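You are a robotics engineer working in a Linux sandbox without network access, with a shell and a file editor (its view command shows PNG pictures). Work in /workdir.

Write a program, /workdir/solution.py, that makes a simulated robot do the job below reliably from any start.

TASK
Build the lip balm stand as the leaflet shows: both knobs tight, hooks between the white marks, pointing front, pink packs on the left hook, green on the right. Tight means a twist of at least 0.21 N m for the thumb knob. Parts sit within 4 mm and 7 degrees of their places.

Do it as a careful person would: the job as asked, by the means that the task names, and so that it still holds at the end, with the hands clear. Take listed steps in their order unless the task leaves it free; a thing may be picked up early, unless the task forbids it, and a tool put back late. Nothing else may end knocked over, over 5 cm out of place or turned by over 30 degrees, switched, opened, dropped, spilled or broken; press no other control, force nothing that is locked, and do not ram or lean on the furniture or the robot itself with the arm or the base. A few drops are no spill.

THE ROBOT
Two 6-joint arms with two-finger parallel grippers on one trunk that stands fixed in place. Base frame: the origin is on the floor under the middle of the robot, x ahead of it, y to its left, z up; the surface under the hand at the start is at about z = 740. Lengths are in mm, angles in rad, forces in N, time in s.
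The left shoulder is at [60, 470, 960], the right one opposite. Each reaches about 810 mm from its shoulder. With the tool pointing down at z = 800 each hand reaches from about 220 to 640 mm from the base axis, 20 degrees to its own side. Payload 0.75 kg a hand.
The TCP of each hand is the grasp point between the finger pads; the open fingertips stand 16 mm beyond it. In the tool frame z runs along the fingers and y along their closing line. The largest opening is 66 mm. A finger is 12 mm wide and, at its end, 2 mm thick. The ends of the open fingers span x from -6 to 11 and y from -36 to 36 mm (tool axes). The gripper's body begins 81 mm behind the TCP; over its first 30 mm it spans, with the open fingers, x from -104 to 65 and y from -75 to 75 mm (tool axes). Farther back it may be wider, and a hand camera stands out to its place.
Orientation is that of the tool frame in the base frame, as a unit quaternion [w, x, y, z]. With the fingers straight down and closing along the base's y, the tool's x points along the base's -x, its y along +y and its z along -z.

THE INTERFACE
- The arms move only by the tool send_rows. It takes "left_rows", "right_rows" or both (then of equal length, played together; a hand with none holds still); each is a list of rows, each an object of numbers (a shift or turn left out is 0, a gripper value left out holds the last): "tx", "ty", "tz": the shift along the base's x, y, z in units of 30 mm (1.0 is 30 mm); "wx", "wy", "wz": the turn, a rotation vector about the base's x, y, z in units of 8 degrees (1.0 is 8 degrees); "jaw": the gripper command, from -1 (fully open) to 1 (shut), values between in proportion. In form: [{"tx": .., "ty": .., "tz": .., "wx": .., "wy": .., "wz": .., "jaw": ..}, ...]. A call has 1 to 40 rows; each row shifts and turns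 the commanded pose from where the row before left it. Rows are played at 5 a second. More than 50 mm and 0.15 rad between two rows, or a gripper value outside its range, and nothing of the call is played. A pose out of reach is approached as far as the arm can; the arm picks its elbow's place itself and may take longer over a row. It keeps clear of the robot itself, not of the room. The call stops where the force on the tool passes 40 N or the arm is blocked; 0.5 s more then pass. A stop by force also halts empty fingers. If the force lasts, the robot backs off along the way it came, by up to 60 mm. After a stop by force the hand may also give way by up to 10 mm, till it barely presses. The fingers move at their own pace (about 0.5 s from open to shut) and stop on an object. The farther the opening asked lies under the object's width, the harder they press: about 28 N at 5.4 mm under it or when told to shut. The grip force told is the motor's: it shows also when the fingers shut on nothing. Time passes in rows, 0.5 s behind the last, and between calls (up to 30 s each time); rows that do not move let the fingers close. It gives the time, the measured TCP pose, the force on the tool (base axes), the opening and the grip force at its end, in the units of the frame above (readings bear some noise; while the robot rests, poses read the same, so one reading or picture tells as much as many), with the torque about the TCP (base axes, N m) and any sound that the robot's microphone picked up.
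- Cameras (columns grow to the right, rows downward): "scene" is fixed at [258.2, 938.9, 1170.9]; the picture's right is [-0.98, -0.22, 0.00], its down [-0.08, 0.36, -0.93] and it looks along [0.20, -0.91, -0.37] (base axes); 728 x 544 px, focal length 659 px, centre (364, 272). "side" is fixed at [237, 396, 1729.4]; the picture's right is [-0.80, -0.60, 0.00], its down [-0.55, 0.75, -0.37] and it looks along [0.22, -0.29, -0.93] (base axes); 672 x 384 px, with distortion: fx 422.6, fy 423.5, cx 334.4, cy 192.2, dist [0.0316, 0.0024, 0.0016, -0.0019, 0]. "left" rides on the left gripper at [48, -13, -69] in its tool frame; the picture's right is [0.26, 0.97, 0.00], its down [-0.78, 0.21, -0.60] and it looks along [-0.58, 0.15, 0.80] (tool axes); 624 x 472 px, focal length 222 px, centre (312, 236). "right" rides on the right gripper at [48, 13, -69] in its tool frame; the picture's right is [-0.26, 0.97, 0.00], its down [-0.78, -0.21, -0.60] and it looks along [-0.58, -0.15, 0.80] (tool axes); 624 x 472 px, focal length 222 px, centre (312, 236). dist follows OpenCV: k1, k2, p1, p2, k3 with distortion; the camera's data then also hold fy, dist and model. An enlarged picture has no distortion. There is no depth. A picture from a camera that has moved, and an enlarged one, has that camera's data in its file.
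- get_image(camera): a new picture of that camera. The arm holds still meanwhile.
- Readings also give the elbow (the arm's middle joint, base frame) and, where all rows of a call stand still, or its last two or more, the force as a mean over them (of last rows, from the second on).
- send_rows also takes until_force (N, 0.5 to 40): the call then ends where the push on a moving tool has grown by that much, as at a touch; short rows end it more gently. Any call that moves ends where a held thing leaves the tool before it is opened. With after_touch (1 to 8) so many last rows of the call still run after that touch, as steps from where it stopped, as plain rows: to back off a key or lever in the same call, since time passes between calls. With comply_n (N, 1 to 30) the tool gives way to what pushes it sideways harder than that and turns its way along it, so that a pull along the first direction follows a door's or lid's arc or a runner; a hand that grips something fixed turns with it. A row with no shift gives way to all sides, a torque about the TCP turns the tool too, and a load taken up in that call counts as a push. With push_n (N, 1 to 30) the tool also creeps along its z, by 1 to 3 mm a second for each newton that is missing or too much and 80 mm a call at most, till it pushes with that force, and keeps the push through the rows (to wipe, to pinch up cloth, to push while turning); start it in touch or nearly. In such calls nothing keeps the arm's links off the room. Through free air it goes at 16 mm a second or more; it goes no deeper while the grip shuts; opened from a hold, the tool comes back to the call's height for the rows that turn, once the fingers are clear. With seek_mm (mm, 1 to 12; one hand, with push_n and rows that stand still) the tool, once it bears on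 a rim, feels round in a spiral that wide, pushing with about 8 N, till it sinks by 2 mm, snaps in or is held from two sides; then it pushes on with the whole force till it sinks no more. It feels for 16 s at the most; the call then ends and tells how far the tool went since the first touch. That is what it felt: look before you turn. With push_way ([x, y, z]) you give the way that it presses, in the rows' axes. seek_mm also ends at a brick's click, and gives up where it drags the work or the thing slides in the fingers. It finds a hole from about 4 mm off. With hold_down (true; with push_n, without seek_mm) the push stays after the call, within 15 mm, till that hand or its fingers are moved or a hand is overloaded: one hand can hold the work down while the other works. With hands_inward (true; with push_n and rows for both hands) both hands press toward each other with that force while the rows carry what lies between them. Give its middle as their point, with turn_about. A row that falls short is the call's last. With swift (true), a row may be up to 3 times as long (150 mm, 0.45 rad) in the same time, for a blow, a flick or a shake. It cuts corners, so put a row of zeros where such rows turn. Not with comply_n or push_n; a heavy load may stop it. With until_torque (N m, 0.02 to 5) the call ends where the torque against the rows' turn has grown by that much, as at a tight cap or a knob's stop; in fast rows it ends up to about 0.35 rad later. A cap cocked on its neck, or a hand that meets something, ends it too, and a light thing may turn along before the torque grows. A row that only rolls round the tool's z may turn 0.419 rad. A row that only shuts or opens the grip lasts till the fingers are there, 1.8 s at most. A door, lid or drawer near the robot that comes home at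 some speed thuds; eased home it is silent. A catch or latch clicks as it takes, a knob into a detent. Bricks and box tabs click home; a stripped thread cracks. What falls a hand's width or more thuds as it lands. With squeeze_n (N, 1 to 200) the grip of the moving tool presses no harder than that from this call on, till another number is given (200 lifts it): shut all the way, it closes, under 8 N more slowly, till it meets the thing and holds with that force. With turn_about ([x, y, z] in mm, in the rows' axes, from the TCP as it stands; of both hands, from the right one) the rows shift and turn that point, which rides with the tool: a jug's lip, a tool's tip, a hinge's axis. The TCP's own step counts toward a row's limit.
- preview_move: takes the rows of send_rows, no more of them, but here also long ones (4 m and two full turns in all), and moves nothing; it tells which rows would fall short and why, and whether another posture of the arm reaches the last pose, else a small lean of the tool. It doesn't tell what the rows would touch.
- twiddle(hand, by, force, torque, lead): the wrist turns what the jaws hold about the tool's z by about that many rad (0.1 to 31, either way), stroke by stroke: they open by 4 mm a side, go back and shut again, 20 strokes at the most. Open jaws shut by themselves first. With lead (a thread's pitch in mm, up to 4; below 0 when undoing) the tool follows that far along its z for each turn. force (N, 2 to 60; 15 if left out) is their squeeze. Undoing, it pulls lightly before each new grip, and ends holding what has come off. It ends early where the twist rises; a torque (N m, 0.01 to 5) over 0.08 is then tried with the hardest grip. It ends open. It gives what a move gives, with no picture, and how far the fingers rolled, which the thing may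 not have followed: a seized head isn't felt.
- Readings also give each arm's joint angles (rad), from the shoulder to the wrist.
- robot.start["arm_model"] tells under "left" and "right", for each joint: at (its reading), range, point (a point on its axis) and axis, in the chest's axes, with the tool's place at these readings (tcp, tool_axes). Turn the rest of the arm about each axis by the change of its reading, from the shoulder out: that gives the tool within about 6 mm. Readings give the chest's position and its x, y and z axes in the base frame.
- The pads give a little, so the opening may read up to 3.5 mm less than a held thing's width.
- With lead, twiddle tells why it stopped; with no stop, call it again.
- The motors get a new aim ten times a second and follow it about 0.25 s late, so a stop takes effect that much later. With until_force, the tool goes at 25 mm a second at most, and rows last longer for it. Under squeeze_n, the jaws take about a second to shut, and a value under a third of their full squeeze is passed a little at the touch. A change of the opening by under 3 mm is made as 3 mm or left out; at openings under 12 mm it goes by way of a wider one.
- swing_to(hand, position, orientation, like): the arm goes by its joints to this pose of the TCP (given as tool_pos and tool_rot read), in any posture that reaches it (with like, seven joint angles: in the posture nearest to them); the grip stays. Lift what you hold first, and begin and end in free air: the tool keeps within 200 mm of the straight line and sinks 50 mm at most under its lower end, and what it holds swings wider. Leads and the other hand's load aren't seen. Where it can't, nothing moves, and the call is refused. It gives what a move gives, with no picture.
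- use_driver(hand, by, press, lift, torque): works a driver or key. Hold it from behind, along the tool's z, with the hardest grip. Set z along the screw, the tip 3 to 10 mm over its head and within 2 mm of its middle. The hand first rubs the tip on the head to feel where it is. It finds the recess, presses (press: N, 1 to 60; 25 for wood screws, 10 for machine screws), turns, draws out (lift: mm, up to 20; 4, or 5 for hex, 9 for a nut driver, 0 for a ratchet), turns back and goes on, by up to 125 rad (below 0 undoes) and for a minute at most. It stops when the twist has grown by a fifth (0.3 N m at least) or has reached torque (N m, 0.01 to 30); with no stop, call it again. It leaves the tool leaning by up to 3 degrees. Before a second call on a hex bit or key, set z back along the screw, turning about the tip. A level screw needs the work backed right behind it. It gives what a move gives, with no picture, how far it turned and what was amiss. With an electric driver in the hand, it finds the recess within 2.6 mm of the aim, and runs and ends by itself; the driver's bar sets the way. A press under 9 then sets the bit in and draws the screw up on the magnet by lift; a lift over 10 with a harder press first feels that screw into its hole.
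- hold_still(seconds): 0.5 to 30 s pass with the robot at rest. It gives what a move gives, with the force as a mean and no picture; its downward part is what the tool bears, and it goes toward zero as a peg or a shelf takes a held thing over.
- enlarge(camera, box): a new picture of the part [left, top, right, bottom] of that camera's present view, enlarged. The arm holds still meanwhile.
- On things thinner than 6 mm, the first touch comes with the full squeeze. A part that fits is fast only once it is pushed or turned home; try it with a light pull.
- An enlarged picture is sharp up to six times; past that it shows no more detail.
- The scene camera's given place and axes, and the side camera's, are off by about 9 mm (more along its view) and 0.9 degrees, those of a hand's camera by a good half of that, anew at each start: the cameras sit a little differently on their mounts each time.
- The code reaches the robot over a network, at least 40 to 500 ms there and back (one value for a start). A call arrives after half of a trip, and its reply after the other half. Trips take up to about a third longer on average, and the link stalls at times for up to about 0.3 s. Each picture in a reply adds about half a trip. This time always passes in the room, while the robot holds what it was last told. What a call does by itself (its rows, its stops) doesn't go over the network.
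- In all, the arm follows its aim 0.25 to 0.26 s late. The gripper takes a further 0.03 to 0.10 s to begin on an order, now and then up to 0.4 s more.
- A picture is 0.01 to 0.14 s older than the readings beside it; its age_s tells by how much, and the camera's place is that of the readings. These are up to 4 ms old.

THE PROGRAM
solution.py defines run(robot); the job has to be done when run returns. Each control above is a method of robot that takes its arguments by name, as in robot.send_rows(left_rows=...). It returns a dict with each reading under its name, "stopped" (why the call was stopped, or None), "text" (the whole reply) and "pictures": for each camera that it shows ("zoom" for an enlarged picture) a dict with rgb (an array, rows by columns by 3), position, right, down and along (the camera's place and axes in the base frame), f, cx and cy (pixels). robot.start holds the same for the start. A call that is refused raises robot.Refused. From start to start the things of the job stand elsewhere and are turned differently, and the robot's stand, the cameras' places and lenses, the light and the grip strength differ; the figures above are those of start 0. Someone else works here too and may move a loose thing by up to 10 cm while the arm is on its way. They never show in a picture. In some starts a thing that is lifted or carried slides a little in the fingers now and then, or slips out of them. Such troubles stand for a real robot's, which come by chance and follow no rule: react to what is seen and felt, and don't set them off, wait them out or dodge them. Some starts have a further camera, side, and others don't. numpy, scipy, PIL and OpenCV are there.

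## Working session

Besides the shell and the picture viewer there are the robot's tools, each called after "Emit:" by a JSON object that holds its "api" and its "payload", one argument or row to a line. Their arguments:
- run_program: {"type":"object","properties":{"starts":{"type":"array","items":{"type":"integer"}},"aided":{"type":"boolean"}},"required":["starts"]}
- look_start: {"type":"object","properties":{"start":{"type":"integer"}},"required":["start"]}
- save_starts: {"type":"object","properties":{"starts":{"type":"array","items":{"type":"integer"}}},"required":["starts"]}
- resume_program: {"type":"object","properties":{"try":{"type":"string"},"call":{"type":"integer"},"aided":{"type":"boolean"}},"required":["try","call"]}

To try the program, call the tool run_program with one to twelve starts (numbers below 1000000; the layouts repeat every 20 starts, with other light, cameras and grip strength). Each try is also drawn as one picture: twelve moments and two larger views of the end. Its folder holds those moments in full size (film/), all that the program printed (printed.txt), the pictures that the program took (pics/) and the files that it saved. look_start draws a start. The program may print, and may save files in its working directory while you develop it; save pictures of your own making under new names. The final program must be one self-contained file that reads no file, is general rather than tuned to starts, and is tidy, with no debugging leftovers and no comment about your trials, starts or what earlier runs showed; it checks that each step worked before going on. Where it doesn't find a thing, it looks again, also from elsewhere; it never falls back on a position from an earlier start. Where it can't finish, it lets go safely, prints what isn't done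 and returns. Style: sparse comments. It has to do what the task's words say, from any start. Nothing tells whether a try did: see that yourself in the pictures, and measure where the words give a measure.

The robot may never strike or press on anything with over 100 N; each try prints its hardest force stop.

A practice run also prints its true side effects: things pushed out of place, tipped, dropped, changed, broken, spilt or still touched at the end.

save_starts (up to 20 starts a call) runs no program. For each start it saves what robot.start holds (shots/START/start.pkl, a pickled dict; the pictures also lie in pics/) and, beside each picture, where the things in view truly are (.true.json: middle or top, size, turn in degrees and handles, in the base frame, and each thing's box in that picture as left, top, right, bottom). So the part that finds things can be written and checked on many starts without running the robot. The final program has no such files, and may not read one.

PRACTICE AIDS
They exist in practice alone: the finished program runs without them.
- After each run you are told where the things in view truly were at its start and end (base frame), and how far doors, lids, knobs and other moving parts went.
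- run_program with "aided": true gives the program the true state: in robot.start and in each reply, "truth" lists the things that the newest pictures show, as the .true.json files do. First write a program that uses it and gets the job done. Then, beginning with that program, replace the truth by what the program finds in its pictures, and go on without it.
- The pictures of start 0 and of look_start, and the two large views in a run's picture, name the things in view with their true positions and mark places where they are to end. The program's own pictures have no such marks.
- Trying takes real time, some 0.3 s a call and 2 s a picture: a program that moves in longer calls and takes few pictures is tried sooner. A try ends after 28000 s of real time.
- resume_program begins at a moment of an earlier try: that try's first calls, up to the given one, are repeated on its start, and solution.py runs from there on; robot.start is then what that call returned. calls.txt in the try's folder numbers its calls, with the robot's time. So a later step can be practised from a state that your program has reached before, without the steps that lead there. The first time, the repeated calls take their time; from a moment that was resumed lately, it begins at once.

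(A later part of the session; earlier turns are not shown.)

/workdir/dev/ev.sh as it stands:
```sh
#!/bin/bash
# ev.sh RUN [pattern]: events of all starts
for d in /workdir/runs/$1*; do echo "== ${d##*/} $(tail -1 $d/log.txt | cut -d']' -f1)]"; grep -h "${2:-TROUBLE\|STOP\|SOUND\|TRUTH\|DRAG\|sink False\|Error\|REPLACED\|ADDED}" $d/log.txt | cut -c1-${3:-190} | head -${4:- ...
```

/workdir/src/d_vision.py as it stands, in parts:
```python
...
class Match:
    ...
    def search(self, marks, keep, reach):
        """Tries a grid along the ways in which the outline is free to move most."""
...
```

View /workdir/tmp/a.png

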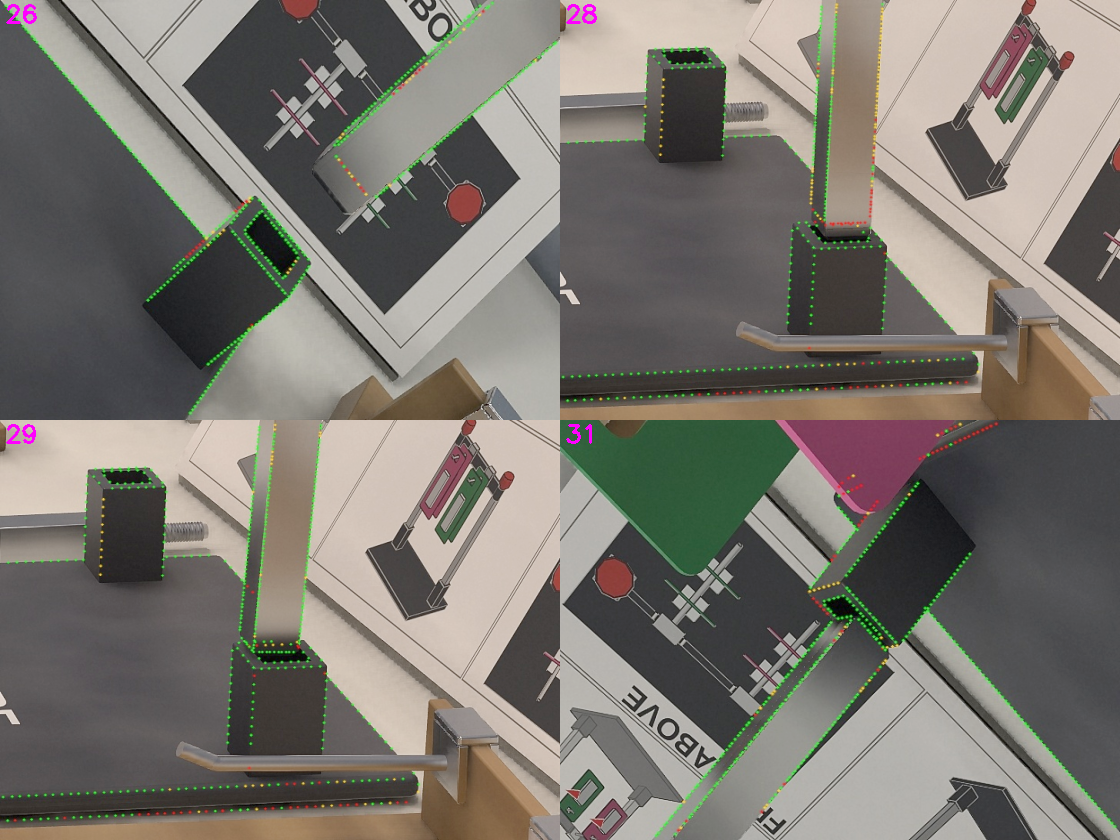

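```bash
cd /workdir; cat > dev/seg.sh <<'E'
#!/bin/bash
# seg.sh RUN from to [exclude] [width]
awk -F'[[ ]' -v a=$2 -v b=$3 '$2>=a && $2<=b' /workdir/runs/$1*/log.txt | sed 's/ t[0-9]* c[0-9]*\]/]/; s/  */ /g' | grep -v "${4:-zzzz}" | cut -c1-${5:-120} | uniq
E
chmod +x dev/seg.sh; dev/seg.sh 024_start7 765 812 "pic.* q0.[5-9].* z[0-2]\.\|survey\|TRUTH" 150; echo; dev/seg.sh 024_start1 545 590 "pic.* q0.[5-9].* z[0-2]\.\|survey"
```

```text
[765] travel left [506. 18. 813.] err [1.9 -4.1 0.3 | -1.1 -0.7 -0.3]
[770] settle left [0.3 0.6 0.1 | 0.0 -0.3 -0.3]
[772] settle left [-0.3 0.9 -0.4 | -0.3 0.1 0.2]
[773] settle left [-0.3 -0.2 -0.2 | -0.3 0.1 0.2]
[774] grip left 0 -> 3.5
[775] plan hook 0.5 left at[ 0. -68. -7.] z[ 0.7 0.5 -0.4] y[0.5 0. 0.9]
[776] travel left [ 506. 220. 1006.] err [3.2 -0.0 -1.9 | 0.1 0.3 0.0]
[778] pic130 right x3.7 bar q0.83 n184 z3.8 d[-0.9 -0.2 0.1 | -0.0 -0.1 -0.0]
[782] settle left [-0.7 -0.4 -2.8 | -0.1 0.3 -0.0]
[786] settle left [-3.1 0.8 -4.6 | 0.3 0.1 -0.2]
[790] settle left [-1.1 0.6 -4.7 | 0.3 0.6 0.0]
[791] at [0.5 0.1 16.9 | -0.4 -1.0 -0.4] [1.0, -0.6, 8.8]
[792] at [-0.8 0.2 10.6 | -0.0 -0.1 -0.2] [1.8, -3.6, 10.0]
[793] sink True [-0.1 -2.6 8.2 | 0.1 -1.8 -1.0]
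[794] pic133 left x1.5 hook q0.37 n241 z2.4 d[0.2 0.5 -2.4 | 2.4 0.6 0.4]
[795] pic134 right x3.3 hook q0.46 n201 z2.9 d[0.2 -0.8 -0.1 | 0.5 0.4 -0.0]
[798] settle left [0.7 -1.5 1.7 | 0.1 -0.2 -0.3]
[799] pic135 left x1.4 hook q0.39 n216 z0.9 d[-0.1 0.3 0.1 | -0.9 -0.2 -0.2]
[800] pic136 right x3.4 hook q0.39 n195 z2.1 d[-0.1 -0.1 -0.1 | 0.3 -0.2 0.1]
[801] travel right [ 497. -3. 1105.] err [-3.3 0.8 0.2 | 0.3 -0.1 0.1]
[802] pic137 right x4.5 hook q0.50 n210 z4.9 d[-0.7 0.2 -1.0 | -0.0 -0.6 -0.6]
[805] settle left [-0.8 -0.6 0.3 | -0.1 -0.3 -0.4]
[806] pic138 right x4.5 hook q0.32 n184 z1.4 d[1.0 1.1 1.2 | 0.9 0.8 -1.3]
[806] pic138 right x4.5 hook q0.36 n162 z2.5 d[7.5 -12.5 -0.5 | 2.1 0.2 -1.3]
[806] pic138 right x4.5 hook q0.72 n209 z3.0 d[7.0 -11.8 0.5 | 14.1 13.3 -17.9]
[807] pic139 scene x6.0 hook q0.72 n221 z3.0 d[0.1 0.3 0.2 | -0.8 0.1 -0.3]
[808] STOP send_rows None w: [214.0, -357.1, 1198.8] left joints allow a turn about the tool's z of: [6.109, 0.0] chest position: [-0.6, 0.1, 960.0] c
[809] STOP send_rows None w: [214.0, -357.1, 1198.8] left joints allow a turn about the tool's z of: [6.109, 0.0] chest position: [-0.5, 0.2, 960.0] c
[810] STOP send_rows None w: [214.0, -357.9, 1198.9] left joints allow a turn about the tool's z of: [6.109, 0.0] chest position: [-0.3, 0.1, 960.0] c
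[810] settle left [2.7 22.4 -3.1 | 0.9 -2.9 5.9]
[811] pic140 left x1.0 bar q0.31 n117 z1.6 d[0.5 0.8 1.6 | 0.1 0.1 0.1]
[812] pic141 right x4.6 bar q0.23 n203 z3.2 d[-2.3 -2.7 -2.5 | -0.3 -0.2 0.2]
[812] pic141 right x4.6 hook q0.54 n176 z3.9 d[1.4 0.8 -0.0 | 0.6 0.8 -0.7]

[545] pic81 left x2.0 hook q0.60 n72 z3.8 d[-0.0 1.8 -2.4 | -5.2 -1.1 -0.9]
[546] pic82 scene x5.0 bar q0.79 n258 z4.7 d[1.1 0.5 -0.5 | 0.1 0.1 -0.0]
[546] pic82 scene x5.0 hook q0.27 n165 z2.8 d[0.6 -0.6 0.1 | 0.1 -0.3 0.1]
[547] travel right [ 274. 87. 1063.] err [-0.2 -0.1 2.8 | 0.3 0.1 -0.1]
[548] pic83 right x4.4 hook q0.59 n191 z4.0 d[1.1 1.7 0.6 | 0.6 0.4 -0.5]
[551] settle left [0.1 0.3 0.2 | -0.0 0.1 -0.1]
[552] pic84 left x1.8 hook q0.44 n41 z5.1 d[0.8 0.9 -2.5 | -1.5 0.1 -0.2]
[553] pic85 scene x5.0 hook q0.31 n166 z1.9 d[-0.5 1.1 -0.6 | 0.3 0.2 -0.0]
[554] pic86 right x4.3 bar q0.63 n102 z5.3 d[0.1 0.8 0.5 | 0.2 -0.1 -0.0]
[554] pic86 right x4.3 hook q0.37 n54 z3.4 d[-1.4 -0.2 -0.2 | 0.1 0.1 -0.9]
[555] travel right [ 495. -14. 1061.] err [1.7 -1.2 -3.0 | -0.7 -0.1 -0.3]
[556] pic87 right x4.6 hook q0.61 n99 z5.2 d[1.7 0.0 -0.2 | -0.1 -0.9 -1.3]
[559] settle left [0.3 0.0 -3.2 | 0.2 0.3 -0.0]
[560] pic88 left x1.7 hook q0.70 n16 z3.1 d[0.1 1.7 -1.7 | -2.3 -0.2 -0.7]
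[561] pic89 scene x5.0 hook q0.36 n158 z2.6 d[-0.1 -0.2 0.2 | -0.1 -0.6 -0.0]
[561] pic89 scene x5.0 hook q0.61 n176 z4.0 d[3.1 -7.2 -8.2 | -12.8 -10.5 2.7]
[562] pic90 right x4.5 bar q0.76 n182 z3.9 d[-0.0 0.7 0.6 | -0.2 -0.1 0.1]
[565] settle left [-0.2 -0.3 -0.8 | 0.1 0.1 -0.1]
[566] pic91 left x1.6 hook q0.63 n81 z3.7 d[0.2 2.4 -2.0 | -2.1 -0.3 -0.5]
[567] pic92 right x4.6 hook q0.45 n78 z2.2 d[-0.2 -1.0 0.3 | -0.6 0.2 0.1]
[570] settle left [1.8 -0.2 -1.0 | 0.0 0.1 0.0]
[571] SOUND heard: thud
[571] grip left 14.2 -> 14.0
[573] pic93 right x5.0 hook q0.47 n207 z1.3 d[1.6 0.6 -0.2 | -0.2 0.2 0.0]
[573] MISFIT left hook [-1.7 -0.0 0.8 | 0.2 -0.0 0.1]
[573] CHECKPOINT 6 call 573
[573] PLACE right hook
[573] plan hook 8.5 right at[ 0. -68. -6.] z[-0.8 0.3 -0.5] y[ 0.5 0. -0.9] -> at[ 0. -24. -9.] z[ 0.2 -0.3 -0.9] y[1. 0
[574] travel right [ 529. -193. 816.] err [-0.9 0.3 -1.2 | 0.1 -0.1 0.1]
[578] settle right [-0.1 0.0 -0.2 | -0.2 -0.1 0.2]
[582] settle right [-0.4 0.3 0.3 | 0.2 0.2 -0.0]
[583] settle right [0.1 -0.5 -0.4 | 0.2 -0.2 -0.0]
[584] grip right 0 -> 3.5
[586] travel right [ 432. -137. 1002.] err [-0.2 -1.2 2.9 | 0.5 -0.3 -0.2]
[589] travel left [394. -67. 989.] err [0.5 0.9 -1.0 | -0.1 -0.1 -0.0]
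[590] pic97 left x2.5 hook q0.69 n246 z3.0 d[1.6 1.4 1.8 | -0.3 -0.3 1.0]
[545] grip right 0 -> 30.7
[548] grip right 43 -> 42.6
[550] settle right [0.8 0.1 0.2 | 0.1 0.0 0.2]
[551] grip right 0 -> 30.9
[554] grip right 43 -> 43.0
[556] left 11.8 twist [np.float64(0.02), np.float64(-0.04)]
[557] settle right [0.5 0.5 -0.0 | 0.1 -0.2 0.3]
[558] grip right 0 -> 30.9
[561] grip right 43 -> 43.0
[562] settle right [-0.2 0.2 0.6 | 0.1 0.2 -0.1]
[563] grip right 0 -> 30.7
[566] grip right 43 -> 42.6
[568] left 9.5 twist [np.float64(0.01), np.float64(-0.03)]
[568] settle right [-0.4 -0.6 0.2 | -0.3 0.2 -0.3]
[569] grip right 0 -> 30.4
[572] grip right 43 -> 43.4
[573] settle right [-0.2 0.7 0.1 | -0.1 0.0 -0.1]
[574] grip right 0 -> 30.7
[577] grip right 43 -> 42.6
[579] left 5.7 twist [np.float64(0.04), np.float64(-0.01)]
[579] settle right [-0.3 -0.3 0.0 | -0.1 0.1 -0.2]
[580] grip right 0 -> 31.1
[583] grip right 43 -> 43.2
[585] left 3.5 twist [np.float64(-0.02), np.float64(0.02)]
[586] settle right [0.0 0.1 0.7 | 0.3 0.0 0.1]
[587] grip right 0 -> 30.9
[590] grip right 43 -> 43.0
[545] left 0.7 twist [np.float64(0.03), np.float64(0.01)]
[545] settle right [-0.6 -0.2 0.4 | 0.2 -0.2 -0.1]
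[546] grip right 0 -> 30.9
[559] grip right 43 -> 43.0
[561] left 0.2 twist [np.float64(0.02), np.float64(-0.01)]
[564] settle right [-0.0 -0.5 -1.2 | -0.1 0.2 -0.1]
[565] grip right 0 -> 30.5
[576] twist 0.13 w30.5
[578] grip right 43 -> 43.5
[580] pic82 scene x6.0 bar q0.29 n233 z0.6 d[0.0 -0.0 -0.0 | 0.0 -0.0 0.0]
[580] left -1.4 twist [np.float64(0.01), np.float64(-0.01)]
[583] settle right [0.2 -0.4 0.4 | -0.0 0.0 -0.1]
[584] grip right 0 -> 30.4
[589] twist 0.18 w30.4
[590] twist 0.21 w30.4
```

```bash
cd /workdir; sed -i 's#runs/$1\*/log#runs/$1/log#' dev/seg.sh; dev/seg.sh 024_start10 663 669 "survey\|TRUTH" 150; echo; dev/seg.sh 024_start12 628 659 "survey\|TRUTH\|DRAG " 110;  grep -A12 "^## 634 " runs/024_start12/talk.txt | grep "right_ft\|right_tor"; echo; dev/ev.sh 024_start4 "TROUBLE\|PLACE" 150 40 | tail -12 | head -6
```

```text
[663] CHECKPOINT 5 call 663
[663] DRAG [577.8 19.1 740. ] 90.9 ('left', array([98., 30., 62.]), array([ 0.3, -0.7, -0.6]), array([0.92, 0.38, 0. ]), '[534.5 107.4 740.1] 97.0')
[664] travel left [505. 98. 836.] err [-0.2 0.5 0.0 | 0.2 -0.1 0.2]
[665] pic104 left x1.2 foot q0.27 n137 z2.0 d[1.0 1.3 0.0 | -0.1 0.1 0.1]
[666] pic105 right x3.2 foot q0.22 n108 z2.7 d[-2.6 2.0 0.4 | -0.2 -0.2 -0.3]
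[667] pic106 scene x5.0 foot q0.32 n85 z0.5 d[-0.0 -0.0 0.0 | 0.0 0.0 -0.0]
[668] travel right [481. 16. 980.] err [0.4 0.8 -1.5 | -0.2 0.1 0.1]
[669] pic107 right x2.2 foot q0.22 n74 z3.2 d[-3.4 0.4 -0.3 | -0.0 -0.2 -0.3]

[628] pic92 right x1.6 foot q0.93 n107 z2.1 d[-0.2 -1.0 -1.2 | 0.2 -0.2 0.1]
[628] pic92 right x1.6 bar q0.82 n103 z0.8 d[-0.7 0.7 0.2 | -0.4 0.2 0.1]
[628] pic92 right x1.6 hook q0.77 n179 z1.9 d[0.8 -1.1 1.0 | -0.5 0.9 0.5]
[628] MISFIT left hook [-1.3 0.1 0.2 | 1.0 0.6 -0.1]
[628] CHECKPOINT 6 call 628
[630] travel right [ 462. -115. 833.] err [-1.4 0.3 -1.2 | -0.2 0.1 -0.4]
[631] pic93 right x1.2 foot q0.71 n223 z2.6 d[-0.5 1.1 -0.5 | -0.2 -0.1 -0.1]
[632] settle right [0.0 0.9 -0.8 | -0.0 -0.5 -0.4]
[633] grip right 30 -> 30.4
[634] STOP send_rows stopped in row 7 (right hand): the force on the tool passed its limit at 40 N (the readin
[637] pic94 right x1.9 foot q0.67 n225 z1.4 d[7.7 -1.9 -1.5 | -0.1 -0.1 -0.3]
[637] DRAGGED [489.3 -0.3 740. ] -97.2
[638] travel right [ 461. -114. 834.] err [-1.8 -1.1 -1.2 | -0.1 0.2 0.2]
[639] pic95 right x1.2 foot q0.69 n224 z1.5 d[-0.1 0.3 0.2 | -0.0 0.0 -0.1]
[640] settle right [-0.4 1.1 0.6 | 0.0 -0.1 0.2]
[641] grip right 30 -> 30.2
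[642] STOP send_rows stopped in row 8 (right hand): the force on the tool passed its limit at 40 N (the readin
[645] pic96 right x1.9 foot q0.67 n225 z1.0 d[4.4 -0.5 -1.3 | 0.0 -0.0 0.1]
[645] DRAGGED [487.2 4.7 740. ] -97.9
[646] travel right [ 462. -110. 838.] err [2.5 -2.4 3.1 | 0.3 -0.1 -0.1]
[647] pic97 right x1.3 foot q0.69 n223 z2.5 d[0.4 0.5 0.4 | -0.1 0.1 -0.0]
[650] settle right [-0.4 -0.2 -1.2 | 0.2 0.2 -0.1]
[651] grip right 30 -> 30.2
[655] pic98 right x1.9 foot q0.20 n227 z2.9 d[-12.5 7.8 1.7 | 0.5 0.5 2.2]
[656] pic99 scene x4.1 foot q0.23 n154 z3.2 d[-18.1 6.0 -13.4 | -0.1 8.3 3.9]
[657] pic100 left x3.4 foot q0.25 n188 z2.9 d[10.8 16.3 13.6 | 0.1 -5.9 8.0]
[658] travel left [389. 103. 976.] err [-0.6 -0.5 -1.4 | 0.1 0.2 -0.2]
[659] pic101 left x2.4 foot q0.22 n253 z3.1 d[21.9 5.2 10.6 | -0.8 -4.9 3.7]
right_ft_force: [5.5, 5.4, -2.7]

[902 t1451 c81] REPLACED block
[905 t1451 c82] PLACE front pink pack
[911 t1469 c83] TROUBLE the pink isn't where it should be | survey < grasp < fetch < mount < advance < advance
[921 t1487 c84] PLACE front pink pack
[927 t1503 c85] TROUBLE the pink isn't where it should be | survey < grasp < fetch < mount < advance < advance
[937 t1520 c86] PLACE front pink pack
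```

```bash
cd /workdir; dev/ev.sh 024_start4 "TROUBLE\|PLACE\|MISFIT" 110 60 | tail -n +17 | head -14;  dev/ev.sh 024_start12 "TROUBLE\|PLACE\|MISFIT\|REPL" 110 60 | tail -n +13 | head -14;
```

```text
[664 t1043 c52] TROUBLE no way to handle the pink | fetch < mount < advance < advance
[672 t1049 c53] PLACE rear pink pack
[672 t1049 c53] TROUBLE no way to handle the pink | fetch < mount < advance < advance
[680 t1055 c54] PLACE rear pink pack
[680 t1055 c54] TROUBLE no way to handle the pink | fetch < mount < advance < advance
[696 t1083 c57] PLACE rear green pack
[748 t1174 c63] MISFIT rear green pack [0.1 -1.0 0.6 | -5.8 -1.0 0.4]
[748 t1174 c63] PLACE rear pink pack
[797 t1272 c69] MISFIT rear pink pack [0.5 0.6 0.9 | -2.7 0.3 0.0]
[797 t1272 c69] PLACE front green pack
[816 t1318 c71] TROUBLE the straight way is out of reach | line < grasp < fetch < mount < advance < advance
[822 t1330 c71] REPLACED block
[825 t1330 c73] PLACE front green pack
[862 t1389 c76] MISFIT front green pack [0.1 -0.5 1.7 | -6.3 -2.1 -0.1]
[666 t1103 c47] REPLACED foot
[669 t1103 c47] PLACE right hook
[707 t1157 c52] MISFIT right hook [2.2 0.1 0.3 | 0.3 0.4 0.5]
[707 t1157 c54] PLACE rear green pack
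[758 t1250 c60] MISFIT rear green pack [0.3 -0.8 -0.4 | -2.9 -0.2 0.1]
[758 t1250 c60] PLACE rear pink pack
[777 t1300 c63] TROUBLE the straight way is out of reach | line < grasp < fetch < mount < advance < advance
[782 t1309 c63] REPLACED block
[785 t1309 c64] PLACE rear pink pack
[814 t1363 c67] MISFIT rear pink pack [-0.4 0.3 0.5 | -3.1 -1.1 -0.2]
[814 t1363 c67] PLACE front pink pack
[821 t1382 c68] TROUBLE the pink isn't where it should be | survey < grasp < fetch < mount < advance < advance
[828 t1393 c69] REPLACED block
[831 t1393 c70] PLACE front green pack
```

```bash
cd /workdir; dev/seg.sh 024_start12 758 777 "survey\|TRUTH\|settle" 170 | tail -14;  dev/seg.sh 024_start4 805 816 "survey\|TRUTH\|settle" 170 | tail -7; dev/seg.sh 024_start12 814 821 "survey\|TRUTH\|settle" 170 | tail -9
```

```text
[759] travel right [ 400. -241. 880.] err [-0.0 -0.7 1.8 | 0.2 -0.3 0.1]
[760] pic134 right x2.1 pink q0.85 n205 z1.8 d[0.1 0.4 -3.2 | -0.9 -1.2 -3.9]
[761] pic135 scene x6.0 pink q0.80 n104 z0.3 d[0.2 -0.2 0.4 | -0.1 0.0 0.0]
[762] travel left [ 229. -190. 943.] err [0.3 0.9 1.5 | -0.4 0.4 0.5]
[763] pic136 left x4.1 pink q0.70 n244 z3.1 d[2.9 -3.7 2.3 | 0.3 -0.1 -0.7]
[765] pic137 left x4.0 pink q0.74 n220 z1.1 d[0.3 -0.3 -0.0 | -0.1 -0.3 -0.4]
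[766] pic138 right x1.8 pink q0.81 n206 z3.4 d[0.3 1.3 -1.6 | 0.4 0.9 0.1]
[770] grip right 0 -> 1.3
[773] travel right [270. -52. 991.] err [0.1 -0.1 -2.3 | -0.3 0.1 -0.2]
[774] pic139 scene x6.0 pink q0.85 n282 z0.4 d[-1.0 -1.1 0.3 | 0.0 -0.2 0.3]
[775] park right
[776] travel left [220. -20. 974.] err [0.8 -0.6 -0.1 | -0.0 -0.3 -0.1]
[777] pic140 scene x6.0 pink q0.59 n275 z2.4 d[0.4 0.5 -1.6 | -0.7 0.0 -0.1]
[777] TROUBLE the straight way is out of reach | line < grasp < fetch < mount < advance < advance
[810] grip right 0 -> 1.3
[812] travel right [ 295. 32. 1068.] err [0.8 0.3 0.1 | 0.1 0.1 0.1]
[813] pic148 scene x5.3 green q0.82 n268 z0.6 d[-0.4 0.4 -0.7 | -0.2 -0.1 0.1]
[814] park right
[815] travel left [ 286. 80. 1021.] err [-0.7 0.5 -1.4 | 0.1 0.2 -0.6]
[816] pic149 scene x2.5 green q0.90 n273 z1.8 d[0.7 0.7 -0.5 | -0.2 0.1 0.3]
[816] TROUBLE the straight way is out of reach | line < grasp < fetch < mount < advance < advance
[814] PLACE front pink pack
[814] plan pink 1.2 left at[-16. 0. 104.] z[ 0.5 0. -0.9] y[ 0. -1. 0.]
[815] park right
[816] travel left [ 298. -114. 897.] err [1.7 -1.6 1.9 | -0.7 -0.1 -0.0]
[817] pic154 left x2.9 pink q0.25 n185 z1.4 d[-3.9 -1.1 -0.5 | -0.7 3.7 -0.5]
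[818] pic155 right x5.1 pink q0.00 n239 z0.0 d[0.0 0.0 0.0 | 0.0 0.0 0.0]
[819] pic156 scene x6.0 pink q0.37 n125 z1.7 d[-3.1 -0.3 0.8 | -0.5 -0.4 -3.7]
[820] travel right [ 372. -166. 895.] err [-1.3 -0.2 1.2 | 0.3 -0.3 0.3]
[821] pic157 right x2.5 pink q0.22 n205 z2.1 d[0.8 0.5 -0.4 | 0.5 -0.9 2.8]
```

```bash
cd /workdir; cat > dev/knobs.py <<'E'
import sys,glob,re
for f in sorted(sum((glob.glob(f'/workdir/runs/{r}*/log.txt') for r in sys.argv[1:]),[])):
    on=False
    for l in open(f):
        t=re.match(r'\[\d+ t(\d+)',l)
        if '] stroke ' in l: on=True; t0=int(t[1]); out=[f.split('/')[-2][9:],l.split('stroke ')[1].strip()]; tw=[]
        elif on and ('CHECKPOINT' in l or 'TROUBLE' in l): print(*out[:2],f'{int(t[1])-t0}s',*out[2:][-13:],l[l.index(']')+1:].strip()[:40] if 'TROUBLE' in l else ''); on=False
        elif on and re.search(r'\]  left -?\d',l): out.append('L'+l.split(' left ')[1].split()[0])
        elif on and '   twist ' in l: tw.append(float(l.split('twist ')[1].split()[0]))
        elif on and 'grip' in l and ' 43 ' in l and tw: out.append(f'T{max(tw):.2f}'); tw=[]
E
python dev/knobs.py 024
```

```text
1 ('left', 43, array([ 0.,  0., -1.])) 189s L25.7 L19.8 L13.8 L8.7 L3.1 L1.4 L-1.1 L-0.1 L-1.1 T0.39 L-1.2 T0.39 L-1.1 
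1 ('left', 15, array([ 0.46,  0.19, -0.87])) 385s L4.8 L2.9 L1.9 L0.6 L0.4 T0.16 L-0.5 T0.13 L-0.9 T0.34 L-0.9 T0.33 L-0.6 
10 ('left', 15, array([ 0.17, -0.47, -0.87])) 399s T-0.14 L3.9 L2.5 L2.0 L0.4 L-0.4 L-0.6 T0.21 L-1.5 T0.32 L-2.2 T0.31 L-2.3 
10 ('right', 16, array([ 0.64,  0.08, -0.77])) 377s L11.8 L9.5 L5.7 L3.5 L1.6 T-0.14 L-2.0 T0.19 L-2.6 T0.33 L-1.0 T0.28 L-1.2 
12 ('left', 15, array([-0.21,  0.45, -0.87])) 337s L7.9 L4.4 L2.6 L1.4 L1.2 L0.4 L-1.0 T0.23 L-1.3 T0.33 L-1.4 T0.37 L-1.3 
12 ('right', 18, array([-0.47, -0.17, -0.87])) 334s L9.6 L5.0 L1.4 T-0.12 L1.1 L0.7 L0.2 T0.13 L-1.4 T0.32 L-1.1 T0.33 L-1.1 
4 ('left', 44, array([ 0.,  0., -1.])) 160s L27.2 L21.6 L15.3 L9.6 L3.6 L2.7 L1.4 T0.23 L0.9 T0.45 L1.2 T0.45 L0.5 
4 ('left', 16, array([ 0.07, -0.33, -0.94])) 442s L-0.9 T0.32 L0.1 T0.43 L0.1 T0.28 L0.3 T0.31 L-0.3 T0.31 L-0.8 T0.32 L-0.9 
7 ('left', 18, array([-0.12,  0.12, -0.98])) 362s L8.8 L3.2 L1.4 L1.7 L1.6 L-0.4 L-0.2 L-1.0 L-2.4 T0.38 L-2.5 T0.42 L-2.6 
7 ('left', 13, array([-0.11,  0.63, -0.77])) 374s T0.12 L4.1 L2.0 T-0.14 L1.6 T-0.13 L0.0 T0.23 L0.4 T0.32 L-0.2 T0.36 L-0.1 
```

```bash
cd /workdir; df -h . | tail -1; du -sh runs; dev/seg.sh 024_start19 40 53 "survey\|TRUTH" 150; for n in 50 51 52; do grep -A12 "^## $n " runs/024_start19/talk.txt | grep "left_ft\|left_wid" | tr '\n' ' '; done; echo; cat > dev/grasps.py <<'E'
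import sys,glob,re,collections
D=collections.defaultdict(list)
for f in sorted(sum((glob.glob(f'/workdir/runs/{r}*/log.txt') for r in sys.argv[1:]),[])):
    kind=None
    for l in open(f):
        if '] plan ' in l: kind=l.split('plan ')[1].split()[0]
        if '] stroke' in l: kind=None
        if ' settle ' in l: st=[float(v) for v in l[l.index('[',1)+1:].split(' |')[0].split()]
        m=re.search(r'grip \w+ 0 -> (\S+)',l)
        if m and kind: D[kind].append(f"{sum(v*v for v in st)**.5:.1f}/{m[1]}")
for k,v in D.items(): print(k,*v)
E
python dev/grasps.py 024
```

```text
/dev/vda        252G  3.2G   79G   4% /
1.6G	runs
[40] grip left 26.4 -> 26.2
[42] pic17 right x3.8 foot q0.69 n153 z4.6 d[1.3 -0.2 -0.2 | 0.1 0.1 0.2]
[42] pic17 right x3.8 post q0.78 n255 z1.8 d[0.4 0.3 -1.7 | -0.4 0.3 0.1]
[43] pic18 scene x3.3 foot q0.79 n216 z0.7 d[0.0 0.0 -0.2 | 0.0 0.0 0.0]
[43] pic18 scene x3.3 post q0.83 n212 z2.0 d[-0.3 1.2 0.4 | 0.1 0.0 -0.2]
[43] MISFIT left post [-0.2 0.3 0.2 | 0.3 0.2 -0.2]
[43] CHECKPOINT 1 call 43
[43] PLACE right post
[43] plan post 5.0 left at[ 0. -5. 125.] z[-0.4 0.9 0. ] y[0.9 0.4 0. ]
[45] travel left [494. 385. 807.] err [0.3 -1.5 3.2 | 0.0 -0.1 -0.2]
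[46] pic19 left x1.5 post q0.82 n266 z2.3 d[1.4 3.2 2.9 | -0.0 0.3 0.1]
[47] settle left [-0.5 0.5 0.2 | 0.2 -0.1 -0.2]
[48] pic20 scene x6.0 post q0.79 n121 z3.0 d[3.4 1.1 -2.5 | 0.0 0.0 -0.0]
[49] pic21 left x2.7 post q0.75 n291 z1.7 d[1.0 0.4 -0.4 | -0.0 0.2 0.1]
[50] settle left [-0.4 -0.3 0.1 | 0.4 0.1 -0.2]
[52] settle left [0.1 -2.3 3.3 | 0.1 -0.1 -0.2]
[53] grip left 0 -> 18.8
left_ft_force: [4.4, -2.9, 6.9] left_width: 29.1 left_ft_force: [6.2, -5.5, 14.3] left_width: 28.3 left_ft_force: [6.5, -6.0, 16.6] left_width: 28.1 
post 1.2/18.0 1.1/15.2 1.2/15.3 0.8/15.5 1.3/15.3 0.6/15.4 1.3/15.4 0.2/15.4 3.9/15.4 4.0/18.8 0.8/15.4 1.1/15.5 1.4/15.2 3.8/15.2
bar 0.6/5.5 0.4/5.6 0.8/5.6 0.4/5.6 4.2/5.5
knob 3.0/30.5 0.9/30.0 2.7/30.4 1.4/29.9 1.8/30.9 0.6/30.2 0.7/30.9 3.3/30.4 1.4/30.4 0.6/29.9 1.4/30.8 2.0/30.5
hook 1.5/3.5 0.6/3.5 0.9/3.5 0.5/3.5 0.8/3.5 1.3/3.7 2.8/3.5 1.8/3.5 0.9/3.5 1.4/3.5 0.4/3.5
pink 0.7/1.0 0.8/1.3 0.8/1.3 1.2/1.4 1.4/1.3
green 2.1/1.3 2.3/1.3 1.1/1.3 2.0/1.3 0.6/1.3 1.7/1.0 0.6/1.3
```

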